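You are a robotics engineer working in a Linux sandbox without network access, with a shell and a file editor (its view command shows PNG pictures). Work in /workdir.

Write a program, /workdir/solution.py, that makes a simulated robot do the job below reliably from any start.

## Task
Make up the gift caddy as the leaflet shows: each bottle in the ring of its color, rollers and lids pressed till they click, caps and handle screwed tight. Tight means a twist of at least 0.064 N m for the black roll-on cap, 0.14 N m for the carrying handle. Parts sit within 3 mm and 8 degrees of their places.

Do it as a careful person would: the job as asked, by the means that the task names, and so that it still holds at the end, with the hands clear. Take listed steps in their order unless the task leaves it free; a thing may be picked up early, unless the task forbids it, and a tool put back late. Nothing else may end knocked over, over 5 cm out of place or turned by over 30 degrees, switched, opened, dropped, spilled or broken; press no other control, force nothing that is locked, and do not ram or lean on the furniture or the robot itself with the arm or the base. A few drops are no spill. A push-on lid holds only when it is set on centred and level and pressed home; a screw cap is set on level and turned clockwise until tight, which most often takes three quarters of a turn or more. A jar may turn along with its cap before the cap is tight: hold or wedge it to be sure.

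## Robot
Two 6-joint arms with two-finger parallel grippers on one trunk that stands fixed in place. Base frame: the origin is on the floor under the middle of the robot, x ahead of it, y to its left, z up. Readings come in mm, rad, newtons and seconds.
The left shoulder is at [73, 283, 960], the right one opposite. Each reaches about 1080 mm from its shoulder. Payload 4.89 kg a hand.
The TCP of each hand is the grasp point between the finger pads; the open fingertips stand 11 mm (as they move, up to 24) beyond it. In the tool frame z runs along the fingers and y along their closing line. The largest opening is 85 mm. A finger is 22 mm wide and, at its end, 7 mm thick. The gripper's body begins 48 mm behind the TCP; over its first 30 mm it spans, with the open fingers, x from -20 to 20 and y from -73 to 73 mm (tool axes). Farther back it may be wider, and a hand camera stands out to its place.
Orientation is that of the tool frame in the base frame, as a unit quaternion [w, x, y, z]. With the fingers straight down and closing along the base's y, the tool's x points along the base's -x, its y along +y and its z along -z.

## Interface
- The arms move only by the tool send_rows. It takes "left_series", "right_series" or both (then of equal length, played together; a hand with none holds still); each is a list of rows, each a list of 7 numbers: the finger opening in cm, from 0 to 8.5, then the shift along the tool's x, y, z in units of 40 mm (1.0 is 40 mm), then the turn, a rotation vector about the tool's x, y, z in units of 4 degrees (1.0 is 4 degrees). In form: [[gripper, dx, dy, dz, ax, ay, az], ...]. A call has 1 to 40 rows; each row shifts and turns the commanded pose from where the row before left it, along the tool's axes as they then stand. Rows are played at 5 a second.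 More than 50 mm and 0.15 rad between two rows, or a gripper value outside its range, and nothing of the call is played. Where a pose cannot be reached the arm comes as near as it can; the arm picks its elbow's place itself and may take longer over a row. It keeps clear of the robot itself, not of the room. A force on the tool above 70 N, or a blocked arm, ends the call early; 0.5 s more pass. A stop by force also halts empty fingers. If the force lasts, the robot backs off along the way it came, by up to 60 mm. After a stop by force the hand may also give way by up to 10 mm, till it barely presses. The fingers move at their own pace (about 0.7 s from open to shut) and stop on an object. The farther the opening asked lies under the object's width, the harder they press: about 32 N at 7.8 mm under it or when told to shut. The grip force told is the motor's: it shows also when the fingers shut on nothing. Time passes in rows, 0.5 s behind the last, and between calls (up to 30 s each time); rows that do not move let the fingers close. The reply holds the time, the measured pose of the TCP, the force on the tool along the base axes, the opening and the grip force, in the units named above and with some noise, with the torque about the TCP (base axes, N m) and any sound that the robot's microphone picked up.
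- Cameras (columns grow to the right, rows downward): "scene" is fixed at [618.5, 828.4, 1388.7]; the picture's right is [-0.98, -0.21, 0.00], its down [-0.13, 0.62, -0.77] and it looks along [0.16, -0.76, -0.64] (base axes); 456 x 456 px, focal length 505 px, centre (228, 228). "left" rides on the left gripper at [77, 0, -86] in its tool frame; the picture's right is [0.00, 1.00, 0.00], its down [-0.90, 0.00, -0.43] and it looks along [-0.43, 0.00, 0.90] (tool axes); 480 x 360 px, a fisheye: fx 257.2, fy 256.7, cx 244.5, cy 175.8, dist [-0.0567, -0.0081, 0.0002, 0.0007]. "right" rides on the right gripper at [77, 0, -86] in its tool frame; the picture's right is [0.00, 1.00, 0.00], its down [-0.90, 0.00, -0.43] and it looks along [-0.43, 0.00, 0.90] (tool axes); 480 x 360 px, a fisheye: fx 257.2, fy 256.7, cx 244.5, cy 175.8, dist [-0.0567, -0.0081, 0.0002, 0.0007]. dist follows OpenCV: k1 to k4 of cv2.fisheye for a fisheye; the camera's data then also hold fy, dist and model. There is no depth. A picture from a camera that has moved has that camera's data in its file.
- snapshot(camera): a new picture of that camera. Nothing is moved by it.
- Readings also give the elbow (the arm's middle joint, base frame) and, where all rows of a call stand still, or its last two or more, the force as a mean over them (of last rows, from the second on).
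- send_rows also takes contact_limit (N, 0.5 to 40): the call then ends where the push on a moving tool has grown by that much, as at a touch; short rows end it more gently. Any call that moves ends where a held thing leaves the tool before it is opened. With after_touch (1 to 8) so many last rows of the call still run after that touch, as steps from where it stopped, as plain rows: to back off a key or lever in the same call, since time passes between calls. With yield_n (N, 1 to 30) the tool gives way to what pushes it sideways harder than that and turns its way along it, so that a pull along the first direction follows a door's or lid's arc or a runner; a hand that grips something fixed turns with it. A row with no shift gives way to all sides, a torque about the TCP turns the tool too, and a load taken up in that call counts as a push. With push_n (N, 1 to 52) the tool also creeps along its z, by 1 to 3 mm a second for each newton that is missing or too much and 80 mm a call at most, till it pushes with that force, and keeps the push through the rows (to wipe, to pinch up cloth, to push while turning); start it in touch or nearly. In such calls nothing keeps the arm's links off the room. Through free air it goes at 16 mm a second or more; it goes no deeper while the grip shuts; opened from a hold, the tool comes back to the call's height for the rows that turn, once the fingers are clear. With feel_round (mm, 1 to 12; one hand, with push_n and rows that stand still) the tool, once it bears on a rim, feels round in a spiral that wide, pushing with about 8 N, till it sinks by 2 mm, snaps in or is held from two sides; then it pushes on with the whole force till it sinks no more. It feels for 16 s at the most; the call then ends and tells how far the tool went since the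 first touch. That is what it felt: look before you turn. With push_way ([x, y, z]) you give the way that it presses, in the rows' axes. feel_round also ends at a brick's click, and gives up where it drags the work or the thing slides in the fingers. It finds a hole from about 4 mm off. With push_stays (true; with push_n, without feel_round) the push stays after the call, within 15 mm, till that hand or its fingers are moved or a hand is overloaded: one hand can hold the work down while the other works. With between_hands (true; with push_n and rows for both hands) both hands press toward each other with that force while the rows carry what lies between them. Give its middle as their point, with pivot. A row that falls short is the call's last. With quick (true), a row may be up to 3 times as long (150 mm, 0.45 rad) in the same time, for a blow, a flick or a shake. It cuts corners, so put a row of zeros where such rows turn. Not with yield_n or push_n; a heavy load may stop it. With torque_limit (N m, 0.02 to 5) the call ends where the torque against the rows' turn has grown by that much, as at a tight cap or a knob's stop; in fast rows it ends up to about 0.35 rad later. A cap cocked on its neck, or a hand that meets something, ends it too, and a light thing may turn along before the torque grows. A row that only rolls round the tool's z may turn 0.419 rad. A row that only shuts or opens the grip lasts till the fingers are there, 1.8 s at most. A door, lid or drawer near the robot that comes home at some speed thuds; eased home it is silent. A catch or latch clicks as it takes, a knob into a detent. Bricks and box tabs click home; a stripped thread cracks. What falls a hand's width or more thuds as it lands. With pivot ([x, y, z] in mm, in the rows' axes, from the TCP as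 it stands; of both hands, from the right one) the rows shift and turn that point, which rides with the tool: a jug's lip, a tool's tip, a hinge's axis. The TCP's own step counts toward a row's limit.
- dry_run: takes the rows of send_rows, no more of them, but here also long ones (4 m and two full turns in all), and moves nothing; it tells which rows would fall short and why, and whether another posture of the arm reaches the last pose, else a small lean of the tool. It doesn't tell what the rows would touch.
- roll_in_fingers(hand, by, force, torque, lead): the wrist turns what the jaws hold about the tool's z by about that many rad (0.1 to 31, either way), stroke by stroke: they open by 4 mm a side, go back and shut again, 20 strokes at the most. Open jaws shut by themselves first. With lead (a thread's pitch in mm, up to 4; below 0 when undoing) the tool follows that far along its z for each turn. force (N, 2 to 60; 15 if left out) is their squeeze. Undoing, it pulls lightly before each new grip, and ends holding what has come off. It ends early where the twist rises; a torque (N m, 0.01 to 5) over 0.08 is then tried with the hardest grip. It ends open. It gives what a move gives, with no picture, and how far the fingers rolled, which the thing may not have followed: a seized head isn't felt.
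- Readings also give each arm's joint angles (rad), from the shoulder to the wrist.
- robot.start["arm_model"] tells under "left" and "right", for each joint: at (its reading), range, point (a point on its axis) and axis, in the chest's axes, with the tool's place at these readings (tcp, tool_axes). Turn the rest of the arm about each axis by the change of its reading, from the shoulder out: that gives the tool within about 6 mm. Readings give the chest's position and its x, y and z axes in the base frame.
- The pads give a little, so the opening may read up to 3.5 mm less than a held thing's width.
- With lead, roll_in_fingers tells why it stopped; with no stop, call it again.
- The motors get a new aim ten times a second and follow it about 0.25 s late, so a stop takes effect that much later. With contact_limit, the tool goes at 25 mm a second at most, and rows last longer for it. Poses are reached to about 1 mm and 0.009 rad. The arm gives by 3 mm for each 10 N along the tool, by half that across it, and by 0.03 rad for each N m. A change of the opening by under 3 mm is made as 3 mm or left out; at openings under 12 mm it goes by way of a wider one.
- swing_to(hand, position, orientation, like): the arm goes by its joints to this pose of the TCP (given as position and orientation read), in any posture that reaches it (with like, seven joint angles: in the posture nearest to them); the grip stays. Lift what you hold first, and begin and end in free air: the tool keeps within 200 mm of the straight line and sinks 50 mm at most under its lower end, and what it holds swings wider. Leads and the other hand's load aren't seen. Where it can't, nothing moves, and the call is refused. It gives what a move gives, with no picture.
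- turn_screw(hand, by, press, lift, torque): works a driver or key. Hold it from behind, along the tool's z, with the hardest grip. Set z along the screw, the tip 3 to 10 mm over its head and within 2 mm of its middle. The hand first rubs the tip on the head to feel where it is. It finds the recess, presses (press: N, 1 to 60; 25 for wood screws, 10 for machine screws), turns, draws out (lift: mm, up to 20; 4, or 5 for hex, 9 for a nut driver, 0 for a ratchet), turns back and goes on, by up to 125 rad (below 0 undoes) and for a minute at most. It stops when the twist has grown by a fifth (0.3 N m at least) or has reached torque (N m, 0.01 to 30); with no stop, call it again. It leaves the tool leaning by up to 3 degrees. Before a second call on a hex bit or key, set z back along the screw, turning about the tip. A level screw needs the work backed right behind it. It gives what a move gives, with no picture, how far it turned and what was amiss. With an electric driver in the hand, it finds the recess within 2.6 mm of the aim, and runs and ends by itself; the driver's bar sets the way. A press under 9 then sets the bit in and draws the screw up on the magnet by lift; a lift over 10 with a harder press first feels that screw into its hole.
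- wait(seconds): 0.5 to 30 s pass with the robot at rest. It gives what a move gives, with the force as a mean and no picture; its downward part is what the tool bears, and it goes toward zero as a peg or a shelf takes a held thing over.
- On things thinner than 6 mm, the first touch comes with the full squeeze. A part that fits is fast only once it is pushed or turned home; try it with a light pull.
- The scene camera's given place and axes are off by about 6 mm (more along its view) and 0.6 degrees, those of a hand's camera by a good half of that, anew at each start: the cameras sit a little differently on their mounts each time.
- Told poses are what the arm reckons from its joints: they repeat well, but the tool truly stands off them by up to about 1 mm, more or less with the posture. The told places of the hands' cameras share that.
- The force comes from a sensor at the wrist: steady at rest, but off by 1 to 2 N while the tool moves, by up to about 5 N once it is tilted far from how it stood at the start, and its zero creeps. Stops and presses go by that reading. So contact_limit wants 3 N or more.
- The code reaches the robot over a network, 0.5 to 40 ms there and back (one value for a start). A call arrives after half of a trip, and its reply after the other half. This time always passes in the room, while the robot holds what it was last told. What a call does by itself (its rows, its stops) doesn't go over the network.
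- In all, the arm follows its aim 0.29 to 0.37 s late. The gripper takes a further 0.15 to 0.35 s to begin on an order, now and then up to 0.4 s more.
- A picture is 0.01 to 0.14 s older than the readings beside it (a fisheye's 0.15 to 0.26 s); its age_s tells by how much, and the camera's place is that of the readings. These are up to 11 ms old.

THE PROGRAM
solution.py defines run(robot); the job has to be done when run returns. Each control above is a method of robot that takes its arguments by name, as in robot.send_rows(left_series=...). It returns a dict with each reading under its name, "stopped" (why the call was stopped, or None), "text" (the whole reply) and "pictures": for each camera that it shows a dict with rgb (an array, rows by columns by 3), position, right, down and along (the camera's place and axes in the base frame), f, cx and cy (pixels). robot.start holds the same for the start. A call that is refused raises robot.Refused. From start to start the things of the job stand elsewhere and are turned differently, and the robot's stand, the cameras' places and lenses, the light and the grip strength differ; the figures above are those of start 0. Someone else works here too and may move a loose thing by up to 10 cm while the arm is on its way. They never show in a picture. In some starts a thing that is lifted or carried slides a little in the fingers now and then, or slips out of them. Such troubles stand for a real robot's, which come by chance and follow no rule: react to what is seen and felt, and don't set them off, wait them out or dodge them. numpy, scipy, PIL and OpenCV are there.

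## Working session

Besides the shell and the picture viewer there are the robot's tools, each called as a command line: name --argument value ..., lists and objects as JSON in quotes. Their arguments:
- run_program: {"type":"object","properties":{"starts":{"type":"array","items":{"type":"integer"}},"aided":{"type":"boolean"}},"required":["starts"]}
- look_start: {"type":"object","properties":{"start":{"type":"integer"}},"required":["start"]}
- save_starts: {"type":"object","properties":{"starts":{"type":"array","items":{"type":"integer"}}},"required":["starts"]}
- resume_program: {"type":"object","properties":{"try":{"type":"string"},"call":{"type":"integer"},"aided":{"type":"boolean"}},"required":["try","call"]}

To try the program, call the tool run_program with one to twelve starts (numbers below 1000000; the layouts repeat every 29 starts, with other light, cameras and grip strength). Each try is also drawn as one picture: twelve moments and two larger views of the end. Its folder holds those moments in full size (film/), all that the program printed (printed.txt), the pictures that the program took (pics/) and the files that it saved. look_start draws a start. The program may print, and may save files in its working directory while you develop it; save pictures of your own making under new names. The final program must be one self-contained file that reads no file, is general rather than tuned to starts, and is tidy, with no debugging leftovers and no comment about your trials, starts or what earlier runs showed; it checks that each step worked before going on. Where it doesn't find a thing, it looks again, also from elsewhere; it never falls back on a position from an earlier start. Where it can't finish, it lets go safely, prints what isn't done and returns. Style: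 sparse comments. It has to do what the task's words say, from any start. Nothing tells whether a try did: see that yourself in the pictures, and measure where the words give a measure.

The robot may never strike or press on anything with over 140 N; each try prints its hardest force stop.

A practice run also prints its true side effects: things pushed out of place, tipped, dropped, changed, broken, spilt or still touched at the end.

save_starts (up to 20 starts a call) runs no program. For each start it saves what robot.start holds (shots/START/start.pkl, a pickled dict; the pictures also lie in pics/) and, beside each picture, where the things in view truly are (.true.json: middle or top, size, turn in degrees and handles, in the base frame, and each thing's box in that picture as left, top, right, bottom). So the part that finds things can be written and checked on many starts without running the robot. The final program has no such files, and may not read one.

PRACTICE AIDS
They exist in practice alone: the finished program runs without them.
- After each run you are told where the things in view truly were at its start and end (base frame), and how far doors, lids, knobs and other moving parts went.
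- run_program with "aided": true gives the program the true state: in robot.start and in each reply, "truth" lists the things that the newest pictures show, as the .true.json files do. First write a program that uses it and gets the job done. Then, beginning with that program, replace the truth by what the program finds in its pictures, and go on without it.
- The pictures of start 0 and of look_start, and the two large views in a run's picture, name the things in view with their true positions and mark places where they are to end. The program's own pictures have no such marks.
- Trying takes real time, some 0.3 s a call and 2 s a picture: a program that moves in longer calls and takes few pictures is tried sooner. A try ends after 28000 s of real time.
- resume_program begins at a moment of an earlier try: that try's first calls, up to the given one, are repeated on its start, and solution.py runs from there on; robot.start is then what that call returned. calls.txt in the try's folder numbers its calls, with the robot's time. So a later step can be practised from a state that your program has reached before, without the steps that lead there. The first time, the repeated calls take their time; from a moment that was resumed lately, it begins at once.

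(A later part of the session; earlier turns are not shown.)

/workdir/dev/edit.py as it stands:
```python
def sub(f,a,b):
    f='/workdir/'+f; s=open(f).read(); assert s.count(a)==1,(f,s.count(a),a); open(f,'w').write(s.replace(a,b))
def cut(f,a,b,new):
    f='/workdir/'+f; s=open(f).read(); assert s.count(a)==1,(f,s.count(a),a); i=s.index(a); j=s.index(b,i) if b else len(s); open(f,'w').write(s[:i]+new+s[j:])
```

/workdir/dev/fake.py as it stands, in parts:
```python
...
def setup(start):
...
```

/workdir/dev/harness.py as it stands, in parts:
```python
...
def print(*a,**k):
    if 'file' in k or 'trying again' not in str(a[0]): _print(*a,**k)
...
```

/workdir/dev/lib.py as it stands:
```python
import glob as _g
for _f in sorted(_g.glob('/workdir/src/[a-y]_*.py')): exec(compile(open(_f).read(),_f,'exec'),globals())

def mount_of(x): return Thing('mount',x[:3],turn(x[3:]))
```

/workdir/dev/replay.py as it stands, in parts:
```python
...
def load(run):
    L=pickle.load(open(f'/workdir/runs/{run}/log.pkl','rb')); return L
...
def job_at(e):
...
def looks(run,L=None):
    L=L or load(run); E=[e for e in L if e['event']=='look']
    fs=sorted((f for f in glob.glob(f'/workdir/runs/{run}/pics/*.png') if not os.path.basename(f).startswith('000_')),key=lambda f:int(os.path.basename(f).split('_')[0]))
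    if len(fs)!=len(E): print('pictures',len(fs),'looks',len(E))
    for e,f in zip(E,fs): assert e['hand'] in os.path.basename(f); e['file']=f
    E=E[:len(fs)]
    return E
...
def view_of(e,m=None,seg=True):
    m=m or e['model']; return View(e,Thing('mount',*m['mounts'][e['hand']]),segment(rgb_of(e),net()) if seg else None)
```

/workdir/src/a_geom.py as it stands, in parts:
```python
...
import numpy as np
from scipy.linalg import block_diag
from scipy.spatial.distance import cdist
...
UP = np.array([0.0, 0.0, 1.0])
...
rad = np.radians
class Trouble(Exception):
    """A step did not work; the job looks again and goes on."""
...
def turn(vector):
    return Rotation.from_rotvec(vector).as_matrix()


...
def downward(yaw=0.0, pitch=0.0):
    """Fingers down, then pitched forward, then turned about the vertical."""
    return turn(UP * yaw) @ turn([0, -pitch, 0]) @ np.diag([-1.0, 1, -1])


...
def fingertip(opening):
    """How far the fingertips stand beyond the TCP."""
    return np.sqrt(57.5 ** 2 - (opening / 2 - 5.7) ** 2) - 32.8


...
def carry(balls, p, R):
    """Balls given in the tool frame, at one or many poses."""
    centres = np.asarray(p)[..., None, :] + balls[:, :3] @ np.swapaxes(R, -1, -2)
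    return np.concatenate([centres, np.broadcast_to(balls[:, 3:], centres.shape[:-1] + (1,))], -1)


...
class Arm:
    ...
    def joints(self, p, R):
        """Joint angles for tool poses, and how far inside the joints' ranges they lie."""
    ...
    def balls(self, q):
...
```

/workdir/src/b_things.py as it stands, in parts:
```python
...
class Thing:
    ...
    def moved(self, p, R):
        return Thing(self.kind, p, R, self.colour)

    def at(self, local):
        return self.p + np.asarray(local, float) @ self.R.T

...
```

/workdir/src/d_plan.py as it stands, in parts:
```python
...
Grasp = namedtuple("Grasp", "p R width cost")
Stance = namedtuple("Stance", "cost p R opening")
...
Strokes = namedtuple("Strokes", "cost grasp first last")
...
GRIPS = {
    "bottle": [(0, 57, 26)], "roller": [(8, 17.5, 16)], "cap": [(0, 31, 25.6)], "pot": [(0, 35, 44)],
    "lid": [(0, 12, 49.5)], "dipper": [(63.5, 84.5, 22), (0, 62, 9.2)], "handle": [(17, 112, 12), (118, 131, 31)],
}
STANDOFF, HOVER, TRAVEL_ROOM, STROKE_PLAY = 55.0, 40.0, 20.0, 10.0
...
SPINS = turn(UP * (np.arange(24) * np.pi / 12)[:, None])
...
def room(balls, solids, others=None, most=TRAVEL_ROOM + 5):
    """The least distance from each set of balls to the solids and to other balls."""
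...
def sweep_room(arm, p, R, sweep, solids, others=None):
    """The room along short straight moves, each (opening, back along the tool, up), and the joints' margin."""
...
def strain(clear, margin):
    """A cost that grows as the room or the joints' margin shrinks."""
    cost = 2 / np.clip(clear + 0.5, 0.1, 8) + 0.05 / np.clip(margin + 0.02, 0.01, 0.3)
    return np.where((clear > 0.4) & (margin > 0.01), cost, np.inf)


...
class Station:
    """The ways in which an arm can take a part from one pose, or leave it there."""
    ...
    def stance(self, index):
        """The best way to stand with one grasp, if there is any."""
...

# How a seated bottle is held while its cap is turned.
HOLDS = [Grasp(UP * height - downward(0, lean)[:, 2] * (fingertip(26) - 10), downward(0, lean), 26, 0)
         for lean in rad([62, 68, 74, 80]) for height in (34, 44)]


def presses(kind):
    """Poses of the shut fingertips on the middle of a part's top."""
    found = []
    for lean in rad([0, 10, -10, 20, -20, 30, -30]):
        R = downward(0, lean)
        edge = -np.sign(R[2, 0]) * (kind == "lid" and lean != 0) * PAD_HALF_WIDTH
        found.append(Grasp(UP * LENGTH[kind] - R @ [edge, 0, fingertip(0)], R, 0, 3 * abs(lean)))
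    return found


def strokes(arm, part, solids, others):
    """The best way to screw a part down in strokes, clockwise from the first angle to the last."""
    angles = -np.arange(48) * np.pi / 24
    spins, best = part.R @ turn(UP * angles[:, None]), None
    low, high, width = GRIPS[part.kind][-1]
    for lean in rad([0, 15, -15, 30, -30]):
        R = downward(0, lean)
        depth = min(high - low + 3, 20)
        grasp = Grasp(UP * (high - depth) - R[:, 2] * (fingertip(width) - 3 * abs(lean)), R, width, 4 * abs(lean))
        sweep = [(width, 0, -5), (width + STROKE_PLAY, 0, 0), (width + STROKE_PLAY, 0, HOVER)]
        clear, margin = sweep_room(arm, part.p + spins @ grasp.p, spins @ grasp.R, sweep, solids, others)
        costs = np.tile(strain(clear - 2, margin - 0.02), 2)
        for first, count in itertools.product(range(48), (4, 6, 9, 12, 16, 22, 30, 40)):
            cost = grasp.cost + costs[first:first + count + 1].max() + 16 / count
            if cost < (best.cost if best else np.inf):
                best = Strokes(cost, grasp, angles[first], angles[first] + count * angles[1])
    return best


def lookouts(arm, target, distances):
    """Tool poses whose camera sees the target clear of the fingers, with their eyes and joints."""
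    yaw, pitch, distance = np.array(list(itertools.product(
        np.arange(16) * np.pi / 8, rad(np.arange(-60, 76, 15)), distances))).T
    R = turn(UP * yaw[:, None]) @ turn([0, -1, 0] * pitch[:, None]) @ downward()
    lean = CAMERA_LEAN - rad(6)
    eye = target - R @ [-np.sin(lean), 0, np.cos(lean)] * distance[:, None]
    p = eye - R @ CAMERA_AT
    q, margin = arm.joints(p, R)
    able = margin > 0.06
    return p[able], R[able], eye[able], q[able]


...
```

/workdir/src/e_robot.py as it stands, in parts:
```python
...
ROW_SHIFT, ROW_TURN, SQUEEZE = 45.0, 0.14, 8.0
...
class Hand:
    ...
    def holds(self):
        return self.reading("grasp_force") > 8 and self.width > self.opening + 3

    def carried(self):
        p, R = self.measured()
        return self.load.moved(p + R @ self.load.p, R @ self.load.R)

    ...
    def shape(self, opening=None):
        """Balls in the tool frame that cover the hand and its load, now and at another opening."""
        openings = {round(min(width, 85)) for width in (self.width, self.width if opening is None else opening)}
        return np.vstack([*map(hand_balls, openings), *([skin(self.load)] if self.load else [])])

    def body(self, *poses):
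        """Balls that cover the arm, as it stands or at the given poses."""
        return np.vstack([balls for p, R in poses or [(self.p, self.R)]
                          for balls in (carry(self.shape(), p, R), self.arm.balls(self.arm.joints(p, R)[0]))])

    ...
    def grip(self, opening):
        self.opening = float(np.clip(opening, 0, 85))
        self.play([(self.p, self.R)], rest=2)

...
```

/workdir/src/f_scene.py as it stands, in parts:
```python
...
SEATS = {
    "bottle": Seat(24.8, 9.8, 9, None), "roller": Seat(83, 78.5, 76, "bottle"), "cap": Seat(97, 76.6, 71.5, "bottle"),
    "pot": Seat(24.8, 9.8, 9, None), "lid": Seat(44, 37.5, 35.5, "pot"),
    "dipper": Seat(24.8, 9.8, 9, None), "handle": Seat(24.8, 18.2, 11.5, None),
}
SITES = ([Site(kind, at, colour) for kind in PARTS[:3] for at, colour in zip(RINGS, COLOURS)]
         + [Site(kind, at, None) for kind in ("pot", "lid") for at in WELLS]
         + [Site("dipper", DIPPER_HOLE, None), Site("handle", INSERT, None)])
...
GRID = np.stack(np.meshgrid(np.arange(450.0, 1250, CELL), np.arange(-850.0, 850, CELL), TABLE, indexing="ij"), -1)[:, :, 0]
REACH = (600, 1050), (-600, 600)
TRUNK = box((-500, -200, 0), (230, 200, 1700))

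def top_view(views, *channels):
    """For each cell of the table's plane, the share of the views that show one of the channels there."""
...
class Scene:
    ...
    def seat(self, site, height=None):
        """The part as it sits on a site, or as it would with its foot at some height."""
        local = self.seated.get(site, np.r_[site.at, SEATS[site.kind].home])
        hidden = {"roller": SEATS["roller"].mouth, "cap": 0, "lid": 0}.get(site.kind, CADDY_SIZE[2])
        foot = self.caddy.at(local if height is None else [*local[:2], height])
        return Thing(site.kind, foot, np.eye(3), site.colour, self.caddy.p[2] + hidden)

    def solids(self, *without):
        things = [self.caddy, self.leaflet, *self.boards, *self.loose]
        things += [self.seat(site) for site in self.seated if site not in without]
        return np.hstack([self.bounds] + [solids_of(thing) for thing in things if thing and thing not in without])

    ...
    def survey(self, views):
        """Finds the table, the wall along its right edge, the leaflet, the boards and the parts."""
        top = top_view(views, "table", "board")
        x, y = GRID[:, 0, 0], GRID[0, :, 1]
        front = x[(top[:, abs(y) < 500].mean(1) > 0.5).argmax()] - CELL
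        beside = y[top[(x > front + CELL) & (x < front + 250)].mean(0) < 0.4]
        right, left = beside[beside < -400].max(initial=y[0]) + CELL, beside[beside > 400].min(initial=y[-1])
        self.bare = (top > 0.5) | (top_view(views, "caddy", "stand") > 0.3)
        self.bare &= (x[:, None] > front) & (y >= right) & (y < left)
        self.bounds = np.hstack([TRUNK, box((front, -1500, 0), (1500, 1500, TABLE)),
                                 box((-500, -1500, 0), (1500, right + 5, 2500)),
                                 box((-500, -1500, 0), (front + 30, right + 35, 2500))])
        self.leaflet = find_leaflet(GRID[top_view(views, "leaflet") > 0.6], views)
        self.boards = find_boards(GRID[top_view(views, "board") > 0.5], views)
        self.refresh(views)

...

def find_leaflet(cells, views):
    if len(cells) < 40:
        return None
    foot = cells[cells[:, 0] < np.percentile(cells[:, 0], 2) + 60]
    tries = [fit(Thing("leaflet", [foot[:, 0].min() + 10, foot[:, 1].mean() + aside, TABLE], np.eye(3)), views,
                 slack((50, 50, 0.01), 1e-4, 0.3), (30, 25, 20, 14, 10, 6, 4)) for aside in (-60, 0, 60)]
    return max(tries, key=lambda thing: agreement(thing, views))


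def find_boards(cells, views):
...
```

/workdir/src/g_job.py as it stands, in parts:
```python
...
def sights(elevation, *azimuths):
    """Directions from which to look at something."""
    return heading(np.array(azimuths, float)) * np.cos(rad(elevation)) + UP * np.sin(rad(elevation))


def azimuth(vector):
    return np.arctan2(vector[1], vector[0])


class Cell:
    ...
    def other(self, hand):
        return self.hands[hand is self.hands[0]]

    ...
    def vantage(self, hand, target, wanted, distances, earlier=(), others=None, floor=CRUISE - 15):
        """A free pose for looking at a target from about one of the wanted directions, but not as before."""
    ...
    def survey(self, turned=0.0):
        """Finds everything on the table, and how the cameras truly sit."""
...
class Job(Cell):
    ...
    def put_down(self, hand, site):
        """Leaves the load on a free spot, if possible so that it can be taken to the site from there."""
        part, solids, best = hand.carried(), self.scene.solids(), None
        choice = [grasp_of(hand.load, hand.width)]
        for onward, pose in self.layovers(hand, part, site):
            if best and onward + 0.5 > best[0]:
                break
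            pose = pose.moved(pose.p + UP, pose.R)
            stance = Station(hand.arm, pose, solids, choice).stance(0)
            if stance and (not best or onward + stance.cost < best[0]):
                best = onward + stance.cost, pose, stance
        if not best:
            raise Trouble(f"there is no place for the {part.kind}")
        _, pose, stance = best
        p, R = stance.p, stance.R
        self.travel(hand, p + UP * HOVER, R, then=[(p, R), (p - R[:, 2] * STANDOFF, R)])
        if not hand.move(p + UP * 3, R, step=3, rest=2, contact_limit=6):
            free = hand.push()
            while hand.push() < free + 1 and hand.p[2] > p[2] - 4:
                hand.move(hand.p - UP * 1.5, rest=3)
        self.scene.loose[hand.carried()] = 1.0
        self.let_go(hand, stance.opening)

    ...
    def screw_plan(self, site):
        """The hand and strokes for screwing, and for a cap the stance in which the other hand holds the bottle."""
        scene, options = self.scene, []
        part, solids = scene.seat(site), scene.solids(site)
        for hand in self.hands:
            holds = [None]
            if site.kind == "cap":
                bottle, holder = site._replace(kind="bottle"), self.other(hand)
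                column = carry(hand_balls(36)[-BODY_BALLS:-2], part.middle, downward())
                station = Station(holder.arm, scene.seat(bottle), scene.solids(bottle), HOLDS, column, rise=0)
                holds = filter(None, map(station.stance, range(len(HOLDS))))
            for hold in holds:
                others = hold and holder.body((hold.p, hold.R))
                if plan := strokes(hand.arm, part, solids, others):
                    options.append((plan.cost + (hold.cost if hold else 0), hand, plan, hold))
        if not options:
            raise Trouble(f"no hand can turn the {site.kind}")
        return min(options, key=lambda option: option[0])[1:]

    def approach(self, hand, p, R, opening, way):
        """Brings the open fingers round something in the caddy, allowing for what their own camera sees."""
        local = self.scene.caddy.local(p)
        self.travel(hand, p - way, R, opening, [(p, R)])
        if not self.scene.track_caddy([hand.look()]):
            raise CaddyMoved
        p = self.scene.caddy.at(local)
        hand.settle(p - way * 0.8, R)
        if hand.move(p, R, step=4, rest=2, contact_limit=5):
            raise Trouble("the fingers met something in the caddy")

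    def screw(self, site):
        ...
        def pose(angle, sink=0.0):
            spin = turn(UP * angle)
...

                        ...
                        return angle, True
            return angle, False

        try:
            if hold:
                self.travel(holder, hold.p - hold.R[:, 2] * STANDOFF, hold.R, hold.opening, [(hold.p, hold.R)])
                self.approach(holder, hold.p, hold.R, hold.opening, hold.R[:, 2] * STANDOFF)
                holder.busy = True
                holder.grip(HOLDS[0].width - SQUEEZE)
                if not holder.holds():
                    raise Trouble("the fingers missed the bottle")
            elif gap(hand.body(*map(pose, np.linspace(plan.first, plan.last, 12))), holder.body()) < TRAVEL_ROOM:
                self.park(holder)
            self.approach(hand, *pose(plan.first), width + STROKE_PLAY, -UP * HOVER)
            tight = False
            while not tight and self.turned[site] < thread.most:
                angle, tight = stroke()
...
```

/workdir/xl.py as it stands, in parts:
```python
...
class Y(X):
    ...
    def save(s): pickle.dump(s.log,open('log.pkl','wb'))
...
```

```bash
cd /workdir/dev && export OPENBLAS_NUM_THREADS=1 && python - <<'E'
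from replay import *
np.set_printoptions(suppress=True,linewidth=160,precision=2)
L=load('024_start99'); print([(e['event'],e.get('hand','')[:1]) for e in L[:20]].__len__(), ''.join(e.get('hand','T')[0] for e in L))
e=[e for e in L if e['event']=='trouble'][0]; j=job_at(e); l,r=j.hands; print(l.p,r.p,j.scene.caddy.p)
V=[view_of(x,seg=False) for x in L[:L.index(e)] if x['event']=='look' and x['hand']=='left'][6:]; print(len(V))
p,R=j.vantage(l,j.scene.caddy.at([0,0,35]),sights(58,*np.arange(12)*np.pi/6),(220,260,310),V); print(p,R)
S=j.scene.solids(); O=r.body()
first,last=l.arm.joints(l.p,l.R)[0],l.arm.joints(p,R)[0]; print(first,last)
q=np.linspace(first,last,10); p,R=l.arm.pose(q); print(np.c_[p,l.arm.joints(p,R)[1],room(carry(l.shape(),p,R),S),room(l.arm.balls(q),S),room(carry(l.shape(),p,R),S[:0],O),room(l.arm.balls(q),S[:0],O)].round(2))
E
python - <<'E'
from replay import *
ims=[]
for run in('024_start89','024_start92','024_start98'):
    L=load(run); E=looks(run,L); m=[e for e in L if e['event']=='survey'][0]['model']
    V=[view_of(e,m) for e in E if e['tag']=='survey']
    top=np.dstack([top_view(V,'leaflet'),top_view(V,'table'),top_view(V,'board')])
    ims.append(cv2.resize((top.clip(0,1)*255).astype(np.uint8)[::-1,::-1],None,fx=3,fy=3,interpolation=0))
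Image.fromarray(np.hstack(ims)).save('../v/a.png')
E
```

```text
20 rrrrrrrrrTrrrrrrrrrTrrrrrrrrrTT
[ 520.8  206.3 1084.5] [ 479.2 -329.1 1059.9] [769.5  -10.24 734.37]
0
[799.88  63.12 961.4 ] [[ 0.37  0.92 -0.1 ]
 [ 0.89 -0.38 -0.24]
 [-0.26  0.   -0.97]]
[0.17 0.01 1.72 1.72 1.57 0.17] [ 0.21  0.85  0.82  1.62  1.31 -1.76]
[[ 520.8   206.3  1084.5     0.82   25.     14.57   25.     25.  ]
 [ 556.87  190.71 1083.99    0.78   25.      7.85   25.     25.  ]
 [ 592.43  174.85 1079.96    0.76   25.      0.84   25.     25.  ]
 [ 627.14  158.8  1072.46    0.77   25.     -6.4    25.     25.  ]
 [ 660.67  142.63 1061.57    0.81   25.    -13.8    25.     25.  ]
 [ 692.7   126.44 1047.41    0.87   25.    -21.27   25.     25.  ]
 [ 722.91  110.3  1030.13    0.95   25.    -19.89   25.     25.  ]
 [ 751.03   94.3  1009.89    0.86   25.     -0.81   25.     25.  ]
 [ 776.77   78.55  986.91    0.76   25.     23.45   25.     25.  ]
 [ 799.88   63.12  961.4     0.66   25.     25.     25.     25.  ]]
```

View /workdir/v/a.png

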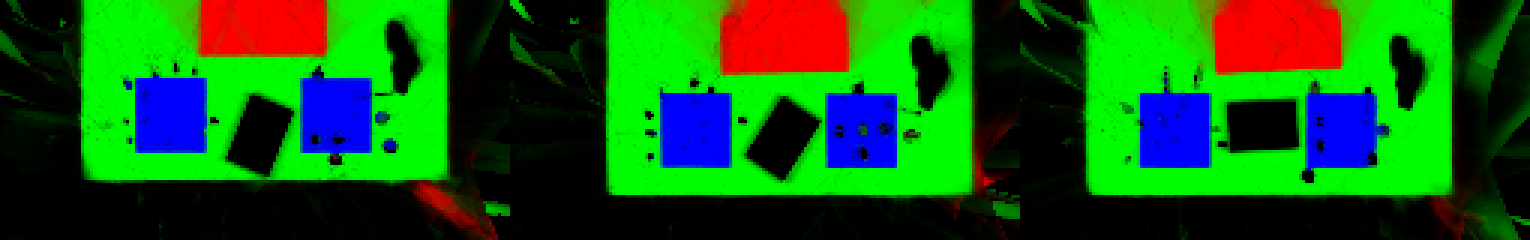

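```bash
cd /workdir/dev && export OPENBLAS_NUM_THREADS=1 && python - <<'E'
from edit import *
sub('src/f_scene.py','(230, 200, 1700))','(230, 200, 1100))')
sub('src/f_scene.py','''        self.bare = (top > 0.5) | (top_view(views, "caddy", "stand") > 0.3)
        self.bare &= (x[:, None] > front) & (y >= right) & (y < left)
''','''        table = (x[:, None] > front) & (y >= right) & (y < left)
        self.bare = table & ((top > 0.5) | (top_view(views, "caddy", "stand") > 0.3))
''')
sub('src/f_scene.py','''        self.leaflet = find_leaflet(GRID[top_view(views, "leaflet") > 0.6], views)
        self.boards = find_boards(GRID[top_view(views, "board") > 0.5], views)
''','''        self.leaflet = find_leaflet(table & (top_view(views, "leaflet") > 0.6), views)
        self.boards = find_boards(GRID[table & (top_view(views, "board") > 0.5)], views)
''')
sub('src/f_scene.py','''def find_leaflet(cells, views):
    if len(cells) < 40:
        return None
''','''def find_leaflet(mask, views):
    labels = cv2.connectedComponents(mask.astype(np.uint8))[1]
    cells = GRID[mask & (labels == np.bincount(labels[mask], minlength=1).argmax())]
    if len(cells) < 150:
        return None
''')
sub('src/g_job.py','''        self.scene.loose[hand.carried()] = 1.0
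''','''        self.scene.loose[pose.moved(pose.p - UP, pose.R)] = 1.0
''')
E
cat > captest.py <<'E'
from fake import *
import fake
for st in range(58,86):
    j=setup(st); j.sweep=lambda *a:[]; j.circle=lambda *a:[]; j.survey(); s=j.scene
    s.loose={t:1 for t in s.loose if t.kind not in('bottle','roller','cap')}
    for x in SITES[:8]: s.seated[x]=np.r_[x.at,SEATS[x.kind].home]
    out=[]
    for x in SITES[8:12]: s.seated[x]=np.r_[x.at,SEATS[x.kind].home]
    t=time.time()
    for x in SITES[8:12]:
        s.seated[x][2]=76
        try:
            h,plan,hold=j.screw_plan(x); out.append('%s %.1f st%3.0f ln%3.0f h%.1f/%2.0f'%(h.name[0],plan.cost,np.degrees(plan.first-plan.last),np.degrees(np.arccos(-plan.grasp.R[2,2])),hold.cost,np.degrees(np.arccos(-hold.R[2,2]))))
        except Trouble:
            b=x._replace(kind='bottle'); n=[sum(map(bool,map(Station(h.arm,s.seat(b),s.solids(b),HOLDS,None,rise=0).stance,range(len(HOLDS))))) for h in j.hands]
            k=[bool(strokes(h.arm,s.seat(x),s.solids(x),None))*1 for h in j.hands]
            out.append('FAIL holds%s str%s'%(n,k))
        s.seated[x][2]=71.5
    print(st,s.caddy.p[:2].round(),round(np.degrees(azimuth(s.caddy.R[:,0]))),' | '.join(out),'%.0fs'%(time.time()-t),flush=True)
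E
python captest.py
```

```text
58 [845.  55.] 48 r 1.3 st300 ln  0 h1.9/62 | r 1.3 st300 ln  0 h1.9/62 | r 5.1 st 45 ln 15 h1.9/62 | r 6.8 st 30 ln 30 h2.2/62 1s
59 [804. -29.] 22 l 1.3 st300 ln  0 h1.7/62 | r 1.7 st120 ln  0 h1.8/62 | r 1.7 st120 ln  0 h1.8/62 | r 4.0 st 68 ln 15 h1.7/62 1s
60 [793. -21.] -21 r 1.1 st300 ln  0 h1.7/68 | r 1.7 st120 ln  0 h2.0/62 | r 1.7 st120 ln  0 h1.8/62 | l 3.3 st 90 ln 15 h1.9/62 1s
61 [775.  54.] 39 l 1.1 st300 ln  0 h1.7/68 | r 1.3 st300 ln  0 h1.9/62 | r 1.7 st120 ln  0 h1.7/62 | r 4.2 st 67 ln 15 h1.9/62 1s
62 [807. -27.] -11 r 1.3 st300 ln  0 h1.9/62 | r 1.7 st120 ln  0 h1.9/62 | r 1.8 st120 ln  0 h1.7/62 | r 3.7 st 68 ln 15 h2.0/62 0s
63 [782. -65.] 147 l 6.9 st 30 ln 30 h2.6/62 | l 1.5 st300 ln  0 h2.4/62 | l 1.3 st300 ln  0 h1.9/62 | l 1.1 st300 ln  0 h1.7/68 1s
64 [842.  44.] 169 l 4.7 st 45 ln 15 h1.8/62 | l 3.6 st 68 ln 15 h1.6/62 | l 1.3 st300 ln  0 h1.9/62 | r 1.1 st300 ln  0 h1.7/68 1s
65 [789.  49.] 42 r 1.1 st300 ln  0 h1.7/68 | r 1.3 st300 ln  0 h1.9/62 | r 1.8 st120 ln  0 h1.6/62 | r 4.2 st 67 ln 15 h2.1/62 1s
66 [799.  -9.] -35 r 1.3 st300 ln  0 h1.7/62 | r 1.7 st120 ln  0 h2.4/62 | FAIL holds[0, 0] str[1, 1] | FAIL holds[0, 0] str[1, 1] 1s
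67 [745.  -7.] 164 l 2.1 st120 ln  0 h1.9/62 | FAIL holds[0, 0] str[1, 1] | l 1.7 st120 ln  0 h1.6/62 | r 1.1 st300 ln  0 h1.7/68 1s
68 [821.  49.] 20 r 1.3 st300 ln  0 h1.9/62 | r 1.7 st120 ln  0 h1.9/62 | r 3.8 st 68 ln 15 h1.8/62 | r 5.5 st 45 ln 30 h1.8/62 0s
69 [822.  35.] -87 r 6.9 st 30 ln 30 h1.5/62 | FAIL holds[0, 0] str[1, 1] | FAIL holds[0, 0] str[1, 1] | FAIL holds[0, 0] str[1, 1] 0s
70 [768.  -9.] 87 l 1.3 st300 ln  0 h1.7/62 | l 1.3 st300 ln  0 h1.8/62 | r 1.3 st300 ln  0 h1.9/62 | r 1.3 st300 ln  0 h1.9/62 1s
71 [791.  48.] 73 l 1.3 st300 ln  0 h1.8/62 | r 1.3 st300 ln  0 h1.9/62 | r 1.3 st300 ln  0 h1.9/62 | r 4.6 st 45 ln 15 h1.5/62 1s
72 [741. -30.] 6 l 1.1 st300 ln  0 h1.7/68 | r 1.7 st120 ln  0 h1.9/62 | r 1.7 st120 ln  0 h2.3/62 | r 1.7 st120 ln  0 h2.3/62 1s
73 [839. -55.] -93 r 6.8 st 30 ln 30 h1.5/62 | FAIL holds[0, 0] str[1, 1] | FAIL holds[0, 0] str[1, 1] | FAIL holds[0, 1] str[1, 1] 0s
74 [731. -63.] -86 r 1.3 st300 ln  0 h1.9/62 | FAIL holds[0, 0] str[1, 1] | FAIL holds[0, 0] str[1, 1] | l 3.7 st 68 ln 15 h1.8/62 0s
75 [786.  -2.] 119 l 1.8 st120 ln  0 h1.9/62 | l 1.3 st300 ln  0 h1.9/62 | l 1.3 st300 ln  0 h1.9/62 | r 1.3 st300 ln  0 h1.7/62 1s
76 [806.  40.] -88 r 6.8 st 30 ln 30 h1.5/62 | FAIL holds[0, 0] str[1, 1] | FAIL holds[0, 0] str[1, 1] | l 4.2 st 68 ln 15 h2.0/62 0s
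77 [734.  76.] 169 l 1.7 st120 ln  0 h1.9/62 | l 1.7 st120 ln  0 h2.0/62 | l 1.3 st300 ln  0 h1.9/62 | l 1.1 st300 ln  0 h1.7/68 1s
78 [810.  20.] -3 r 1.3 st300 ln  0 h1.9/62 | r 1.7 st120 ln  0 h1.9/62 | r 3.3 st 90 ln 15 h1.9/62 | FAIL holds[0, 0] str[1, 1] 0s
79 [804. -50.] -100 r 3.6 st 68 ln 15 h2.1/62 | FAIL holds[0, 0] str[1, 1] | FAIL holds[0, 0] str[1, 1] | l 6.9 st 30 ln 30 h1.5/62 0s
80 [802. -50.] -38 r 1.3 st300 ln  0 h1.9/62 | FAIL holds[0, 0] str[1, 1] | FAIL holds[0, 0] str[1, 1] | l 4.8 st 68 ln 30 h2.2/62 0s
81 [828.  46.] -98 r 6.9 st 30 ln 30 h2.1/62 | FAIL holds[0, 0] str[1, 1] | FAIL holds[0, 0] str[1, 1] | r 1.7 st120 ln  0 h2.0/62 0s
82 [812. -77.] 20 l 1.3 st300 ln  0 h1.7/62 | r 1.3 st300 ln  0 h1.9/62 | r 1.7 st120 ln  0 h1.9/62 | r 4.2 st 67 ln 15 h2.0/62 1s
83 [810. -59.] -3 l 1.3 st300 ln  0 h1.9/62 | r 1.7 st120 ln  0 h2.1/62 | r 1.7 st120 ln  0 h2.1/62 | FAIL holds[0, 0] str[1, 1] 0s
84 [820.  -4.] 74 l 1.3 st300 ln  0 h1.9/62 | r 1.3 st300 ln  0 h1.9/62 | r 1.3 st300 ln  0 h1.9/62 | r 1.4 st300 ln  0 h1.9/62 1s
85 [789.  27.] -179 l 3.1 st 90 ln 15 h1.7/62 | FAIL holds[0, 0] str[1, 1] | l 1.7 st120 ln  0 h2.0/62 | l 1.3 st300 ln  0 h1.7/62 1s
```

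```bash
cd /workdir/dev && export OPENBLAS_NUM_THREADS=1 && python - <<'E'
from edit import *
sub('src/d_plan.py','for lean in rad([62, 68, 74, 80]) for height in (34, 44)]','for lean in rad([50, 56, 62, 68, 74, -62, -68, -74, -80]) for height in (36, 46)]')
sub('dev/captest.py',"np.degrees(np.arccos(-hold.R[2,2]))","-np.sign(hold.R[2,0])*np.degrees(np.arccos(-hold.R[2,2]))")
E
python captest.py
```

```text
58 [845.  55.] 48 r 1.5 st300 ln  0 h1.6/62 | r 1.5 st300 ln  0 h1.6/62 | r 5.6 st 45 ln 30 h1.7/62 | r 4.6 st 67 ln 30 h1.6/-62 3s
59 [804. -29.] 22 l 1.1 st300 ln  0 h1.9/68 | r 1.7 st120 ln  0 h1.7/62 | r 1.7 st120 ln  0 h1.7/62 | l 2.1 st 90 ln  0 h1.8/56 4s
60 [793. -21.] -21 r 1.1 st300 ln  0 h1.7/68 | r 1.7 st120 ln  0 h1.9/62 | r 1.7 st120 ln  0 h1.8/62 | l 3.6 st 68 ln 15 h1.6/56 5s
61 [775.  54.] 39 l 1.1 st300 ln  0 h1.7/68 | r 1.5 st300 ln  0 h1.7/62 | r 1.5 st300 ln  0 h1.8/62 | r 3.2 st 90 ln 15 h1.7/-68 5s
62 [807. -27.] -11 r 1.5 st300 ln  0 h1.6/62 | r 1.7 st120 ln  0 h1.7/62 | r 1.8 st120 ln  0 h1.7/62 | r 3.7 st 68 ln 15 h2.0/62 4s
63 [782. -65.] 147 l 5.6 st 45 ln 30 h1.6/-62 | l 2.3 st 90 ln  0 h1.5/56 | l 1.5 st300 ln  0 h1.7/62 | l 1.1 st300 ln  0 h1.7/68 4s
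64 [842.  44.] 169 l 4.7 st 45 ln 15 h1.9/62 | r 2.4 st 90 ln  0 h1.6/56 | l 1.5 st300 ln  0 h1.7/62 | r 1.1 st300 ln  0 h1.7/68 4s
65 [789.  49.] 42 r 1.1 st300 ln  0 h1.7/68 | r 1.5 st300 ln  0 h1.6/62 | r 1.8 st120 ln  0 h1.6/62 | r 3.2 st 90 ln 15 h1.9/-74 4s
66 [799.  -9.] -35 r 1.1 st300 ln  0 h1.8/68 | l 2.1 st 90 ln  0 h1.5/56 | l 2.1 st 90 ln  0 h1.5/56 | l 3.9 st 68 ln 15 h1.9/-68 4s
67 [745.  -7.] 164 r 2.1 st 90 ln  0 h1.6/56 | l 2.1 st 90 ln  0 h1.5/56 | l 1.7 st120 ln  0 h1.6/62 | r 1.1 st300 ln  0 h1.7/68 5s
68 [821.  49.] 20 r 1.5 st300 ln  0 h1.6/62 | r 2.1 st 90 ln  0 h1.6/56 | l 2.1 st 90 ln  0 h1.6/56 | r 4.9 st 68 ln 30 h1.8/-68 4s
69 [822.  35.] -87 l 2.1 st 90 ln  0 h1.5/56 | l 2.1 st 90 ln  0 h1.5/56 | FAIL holds[6, 5] str[1, 1] | r 2.2 st 90 ln  0 h1.5/56 3s
70 [768.  -9.] 87 l 1.5 st300 ln  0 h1.6/62 | l 1.5 st300 ln  0 h1.6/62 | r 1.5 st300 ln  0 h1.6/62 | r 1.5 st300 ln  0 h1.6/62 5s
71 [791.  48.] 73 l 1.5 st300 ln  0 h1.6/62 | r 1.5 st300 ln  0 h1.6/62 | r 1.5 st300 ln  0 h1.6/62 | r 2.9 st120 ln 15 h1.6/-62 4s
72 [741. -30.] 6 l 1.1 st300 ln  0 h1.7/68 | r 1.7 st120 ln  0 h1.9/62 | r 1.7 st120 ln  0 h1.8/62 | r 2.1 st 90 ln  0 h1.4/56 5s
73 [839. -55.] -93 r 3.8 st 68 ln 15 h1.9/-68 | FAIL holds[5, 6] str[1, 1] | r 2.1 st 90 ln  0 h1.5/56 | r 2.1 st 90 ln  0 h1.5/56 3s
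74 [731. -63.] -86 r 1.5 st300 ln  0 h1.6/62 | l 2.1 st 90 ln  0 h1.5/56 | l 2.1 st 90 ln  0 h1.5/56 | l 3.1 st 90 ln 15 h1.8/-62 3s
75 [786.  -2.] 119 l 1.8 st120 ln  0 h1.7/62 | l 1.5 st300 ln  0 h1.6/62 | l 1.5 st300 ln  0 h1.6/62 | r 1.1 st300 ln  0 h1.7/68 4s
76 [806.  40.] -88 l 2.1 st 90 ln  0 h1.5/56 | l 2.1 st 90 ln  0 h1.5/56 | l 2.1 st 90 ln  0 h1.5/56 | r 2.1 st 90 ln  0 h1.5/56 3s
77 [734.  76.] 169 l 1.7 st120 ln  0 h1.8/62 | l 2.1 st 90 ln  0 h1.5/56 | l 1.5 st300 ln  0 h1.7/62 | l 1.1 st300 ln  0 h1.7/68 5s
78 [810.  20.] -3 r 1.5 st300 ln  0 h1.6/62 | r 1.7 st120 ln  0 h1.7/62 | l 2.1 st 90 ln  0 h1.5/56 | l 3.6 st 68 ln 15 h1.3/50 4s
79 [804. -50.] -100 l 2.2 st 90 ln  0 h1.5/56 | r 2.1 st 90 ln  0 h1.5/56 | r 2.1 st 90 ln  0 h1.5/56 | r 2.1 st 90 ln  0 h1.5/56 3s
80 [802. -50.] -38 r 1.5 st300 ln  0 h1.6/62 | l 2.1 st 90 ln  0 h1.7/56 | r 2.8 st 68 ln  0 h1.7/50 | l 4.8 st 68 ln 30 h1.8/-62 3s
81 [828.  46.] -98 l 2.1 st 90 ln  0 h1.7/56 | l 2.1 st 90 ln  0 h1.7/56 | FAIL holds[5, 6] str[1, 1] | r 2.1 st 90 ln  0 h1.4/56 3s
82 [812. -77.] 20 l 1.5 st300 ln  0 h1.6/62 | r 1.7 st120 ln  0 h1.6/62 | r 1.7 st120 ln  0 h1.7/62 | l 3.2 st 90 ln 15 h1.6/56 4s
83 [810. -59.] -3 l 1.5 st300 ln  0 h1.6/62 | r 1.7 st120 ln  0 h1.7/62 | r 1.7 st120 ln  0 h1.8/62 | r 3.7 st 67 ln 15 h1.5/56 4s
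84 [820.  -4.] 74 l 1.5 st300 ln  0 h1.6/62 | r 1.5 st300 ln  0 h1.6/62 | r 1.5 st300 ln  0 h1.6/62 | r 1.7 st300 ln  0 h1.6/62 4s
85 [789.  27.] -179 l 3.3 st 90 ln 15 h1.5/56 | r 2.1 st 90 ln  0 h1.5/56 | l 1.7 st120 ln  0 h1.7/62 | l 1.1 st300 ln  0 h1.7/68 4s
```

```bash
cd /workdir/dev && export OPENBLAS_NUM_THREADS=1 && python - <<'E'
from edit import *
cut('src/d_plan.py','# How a seated bottle is held','def presses(','''def holds(arm, bottle, solids):
    """The stances in which a hand can hold a seated bottle from the side, the best first."""
    width, found = GRIPS["bottle"][0][2], []
    for lean, height in itertools.product(rad([50, 56, 62, 68, -62, -70, -78, -86]), (36, 46)):
        R = SPINS @ downward(0, lean)
        p = bottle.at(UP * height) - R[..., 2] * (fingertip(width) - 10)
        sweep = [(width, 0, 0)] + [(width + STROKE_PLAY, back, 0) for back in (0, 12, 28, STANDOFF)]
        costs = strain(*sweep_room(arm, p, R, sweep, solids)) + R[:, 2, 2] ** 2
        found += [Stance(*stance, width + STROKE_PLAY) for stance in zip(costs, p, R) if np.isfinite(stance[0])]
    return sorted(found, key=lambda stance: stance.cost)


''')
cut('src/d_plan.py','def strokes(','def lookouts(','''def strokes(arm, part, solids, hindrances):
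    """For each set of balls to keep clear of, the best strokes, clockwise from the first angle to the last."""
    angles = -np.arange(48) * np.pi / 24
    spins, ways = part.R @ turn(UP * angles[:, None]), []
    low, high, width = GRIPS[part.kind][-1]
    sweep = [(width, 0, -5), (width + STROKE_PLAY, 0, 0), (width + STROKE_PLAY, 0, HOVER)]
    for lean in rad([0, 8, -8, 15, -15, 23, -23, 30, -30]):
        R = downward(0, lean)
        depth = min(high - low + 3, 20)
        grasp = Grasp(UP * (high - depth) - R[:, 2] * (fingertip(width) - 3 * abs(lean)), R, width, 4 * abs(lean))
        p, R = part.p + spins @ grasp.p, spins @ grasp.R
        ways.append((grasp, p, R, *sweep_room(arm, p, R, sweep, solids)))
    for others in hindrances:
        best = Strokes(np.inf, None, 0, 0)
        for grasp, p, R, clear, margin in ways:
            able, clear = np.isfinite(strain(clear - 2, margin - 0.02)), clear.copy()
            if able.any() and grasp.cost < best.cost:
                clear[able] = np.minimum(clear[able], sweep_room(arm, p[able], R[able], sweep[:2], solids[:0], others)[0] - 1)
                costs = np.tile(strain(clear - 2, margin - 0.02), 2)
                for count in (3, 4, 6, 9, 12, 16, 22, 30, 40):
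                    worst = grasp.cost + 16 / count + sliding_window_view(costs, count + 1).max(1)[:48]
                    if worst.min() < best.cost:
                        first = angles[worst.argmin()]
                        best = Strokes(worst.min(), grasp, first, first + count * angles[1])
        yield best


''')
sub('src/a_geom.py','from scipy.linalg','from numpy.lib.stride_tricks import sliding_window_view\nfrom scipy.linalg')
cut('src/g_job.py','''        scene, options = self.scene, []
        part, solids = scene.seat(site), scene.solids(site)''','    def approach(','''        scene, best, limit = self.scene, None, np.inf
        bottle = site._replace(kind="bottle")
        for hand in self.hands:
            holder = self.other(hand)
            stances = holds(holder.arm, scene.seat(bottle), scene.solids(bottle)) if site.kind == "cap" else [None]
            bodies = (hold and holder.body((hold.p, hold.R), opening=hold.opening) for hold in stances)
            for count, (hold, plan) in enumerate(zip(stances, strokes(hand.arm, scene.seat(site), scene.solids(site), bodies))):
                if (cost := plan.cost + (hold.cost if hold else 0)) < limit:
                    best, limit = (hand, plan, hold), cost
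                if limit < 2 + count / 15:
                    break
        if not best:
            raise Trouble(f"no hand can turn the {site.kind}")
        return best

''')
sub('src/e_robot.py','''    def body(self, *poses):''','''    def body(self, *poses, opening=None):''')
sub('src/e_robot.py','''(carry(self.shape(), p, R), self.arm''','''(carry(self.shape(opening), p, R), self.arm''')
sub('src/g_job.py','holder.grip(HOLDS[0].width - SQUEEZE)','holder.grip(hold.opening - STROKE_PLAY - SQUEEZE)')
cut('dev/captest.py',"            b=x._replace","        s.seated[x][2]=71.5","            out.append('FAIL')\n")
sub('dev/captest.py',"range(58,86)","(69,73,81,58,63,64,68,78,80,76)")
sub('dev/captest.py',"j.survey();","j.survey(); [setattr(h,'opening',20) or h.link.readings.update({h.name+'_gripper_width':20}) for h in j.hands];")
E
python captest.py
```

```text
69 [822.  35.] -87 r 4.0 st 90 ln 23 h0.6/-70 | l 7.4 st 22 ln  8 h1.0/-62 | l 8.9 st 23 ln 30 h1.2/-62 | r 2.2 st 90 ln  0 h1.6/56 3s
73 [839. -55.] -93 r 3.8 st 68 ln 15 h0.7/-70 | FAIL | r 8.8 st 22 ln 30 h0.9/-62 | r 4.4 st 45 ln  8 h0.8/-62 3s
81 [828.  46.] -98 r 4.4 st 68 ln 23 h0.8/-62 | l 8.8 st 22 ln 30 h1.2/-62 | l 8.8 st 22 ln 30 h1.4/-62 | r 2.1 st 90 ln  0 h0.8/56 3s
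58 [845.  55.] 48 l 2.1 st 90 ln  0 h0.6/-70 | r 1.7 st120 ln  0 h0.8/62 | r 5.3 st 45 ln 23 h0.7/-62 | r 4.4 st 68 ln 23 h0.7/-62 2s
63 [782. -65.] 147 l 4.7 st 45 ln 15 h0.9/-70 | l 2.3 st 90 ln  0 h0.8/56 | l 1.7 st120 ln  0 h0.8/62 | l 1.3 st225 ln  0 h0.6/-78 2s
64 [842.  44.] 169 l 4.6 st 68 ln 23 h0.7/-62 | r 2.6 st 90 ln  0 h0.7/-70 | l 1.7 st120 ln  0 h0.8/62 | l 1.2 st300 ln  0 h0.6/68 2s
68 [821.  49.] 20 r 2.1 st 90 ln  0 h0.6/-70 | r 2.1 st 90 ln  0 h0.7/-70 | l 2.3 st 90 ln  0 h0.9/-70 | r 4.2 st 68 ln 23 h0.7/-62 4s
78 [810.  20.] -3 l 1.7 st120 ln  0 h0.8/62 | r 1.3 st225 ln  0 h1.0/-78 | l 2.3 st 90 ln  0 h0.7/-70 | l 3.1 st 68 ln  8 h0.8/-70 3s
80 [802. -50.] -38 r 1.3 st225 ln  0 h0.6/-78 | r 2.1 st 90 ln  0 h1.5/56 | l 4.5 st 45 ln 15 h0.9/-62 | l 4.7 st 68 ln 23 h1.0/56 3s
76 [806.  40.] -88 r 3.8 st 68 ln 15 h0.6/-70 | l 4.2 st 45 ln  8 h0.9/-62 | l 8.8 st 22 ln 30 h1.1/-62 | r 2.1 st 90 ln  0 h1.3/56 3s
```

```bash
cd /workdir && for d in runs/01[89]* runs/02[012]*; do echo "== $d $(wc -l < $d/calls.txt) $(tail -1 $d/calls.txt)"; done; grep -n -i "press\|cap\|hold" runs/020*/solution.py | tail -30 | cut -c1-200; head -c 2500 runs/020*/printed.txt
```

```text
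== runs/018_start9 53 53 90.3 s snapshot
== runs/019_start9 134 134 258.3 s send_rows
== runs/020_start9 59 59 88.8 s snapshot
== runs/021_start9 59 59 118.9 s snapshot
== runs/022_start9 107 107 194.0 s snapshot
16:    x.go(h,[p[0],p[1],850],D); x.go(h,[p[0],p[1],850],D,g=7); x.go(h,[p[0],p[1],779+tip(49.5)],D); x.grip(h,4.2,2); x.go(h,[p[0],p[1],787+tip(49.5)],D,step=2,hold=2,say='lift'); tr(x.snap(h))
[('balm pot', [958.0, -263.0, 757.0], [44.0, 44.0, 35.0], 0, [740.0, 775.0]), ('balm pot', [758.0, 37.0, 766.0], [44.0, 44.0, 35.0], 0, [749.0, 784.0]), ('balm pot', [689.0, 58.0, 766.0], [44.0, 44.0, 35.0], 0, [749.0, 784.0]), ('y dipper', [893.0, -225.0, 794.0], [22.0, 22.0, 89.0], 0, [750.0, 839.0])]
set [757.9  36.9 790.7] p[758.4, 36.7, 800.3] F[-0.6, -0.1, 1.1] T[0.0, -0.06, 0.0] w49.5 g35.3 stopped in row 23 (right hand): the force on the tool changed by as much as was asked; the commanded pose now  
[('balm pot', [958.0, -263.0, 757.0], [44.0, 44.0, 35.0], 0, [740.0, 775.0]), ('balm pot', [759.0, 37.0, 766.0], [44.0, 44.0, 35.0], 0, [749.0, 784.0]), ('balm pot', [689.0, 58.0, 766.0], [44.0, 44.0, 35.0], 0, [749.0, 784.0]), ('y dipper', [893.0, -225.0, 794.0], [22.0, 22.0, 89.0], 0, [750.0, 839.0])]
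still {} p[758.4, 36.7, 800.3] F[-0.38, -0.02, 0.52] T[-0.03, -0.06, 0.0] w49.5 g35.0  
still {} p[758.4, 36.7, 800.3] F[-0.36, 0.0, 0.44] T[0.05, -0.03, 0.0] w49.5 g35.4  
still {} p[758.4, 36.7, 800.3] F[-0.36, -0.02, 0.42] T[-0.01, -0.07, 0.0] w49.5 g35.4  
[('balm pot', [958.0, -263.0, 757.0], [44.0, 44.0, 35.0], 0, [740.0, 775.0]), ('balm pot', [759.0, 37.0, 766.0], [44.0, 44.0, 35.0], 0, [749.0, 784.0]), ('balm pot', [689.0, 58.0, 766.0], [44.0, 44.0, 35.0], 0, [749.0, 784.0]), ('y dipper', [893.0, -225.0, 794.0], [22.0, 22.0, 89.0], 0, [750.0, 839.0])]
grip 6.4 p[758.4, 36.7, 800.3] F[-0.35, -0.03, 0.21] T[0.02, -0.04, 0.01] w64.5 g0.1  {'heard': 'snap'}
[('balm pot', [958.0, -263.0, 757.0], [44.0, 44.0, 35.0], 0, [740.0, 775.0]), ('balm pot', [759.0, 37.0, 766.0], [44.0, 44.0, 35.0], 0, [749.0, 784.0]), ('balm pot', [689.0, 58.0, 766.0], [44.0, 44.0, 35.0], 0, [749.0, 784.0]), ('y dipper', [893.0, -225.0, 794.0], [22.0, 22.0, 89.0], 0, [750.0, 839.0])]
away [757.9  36.9 900. ] p[757.5, 36.3, 899.4] F[0.0, 0.2, -0.4] T[-0.04, 0.02, -0.01] w64.5 g0.0  
touch [757.9  36.9 804.4] p[757.8, 36.7, 812.2] F[0.2, -0.3, 0.8] T[0.02, 0.04, 0.02] w0.0 g33.4 stopped in row 10 (right hand): the force on the tool changed by as much as was asked; the commanded pose now  
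still {} p[757.8, 36.7, 812.2] F[-0.08, -0.14, 0.52] T[0.0, 0.01, 0.02] w0.0 g33.0  
top 787.7932687527071
still {'push_n': 10} p[758.0, 36.9, 811.9] F[-1.77, -1.1, 9.27] T[-0.02, 0.01, 0.02] w0.0 g32.9  
still {'push_n': 20} p[758.2, 37.2, 811.7] F[-2.59, -1.57, 18.66] T[-0.02, 0.08, 0.01] w0.0 g33.0  
still {'push_n': 30} p[758.7, 37.7, 811.7] F[-5.2, -1.55, 29.06] T[-0.01, 0.2, 0.01] w0.0 g32
```

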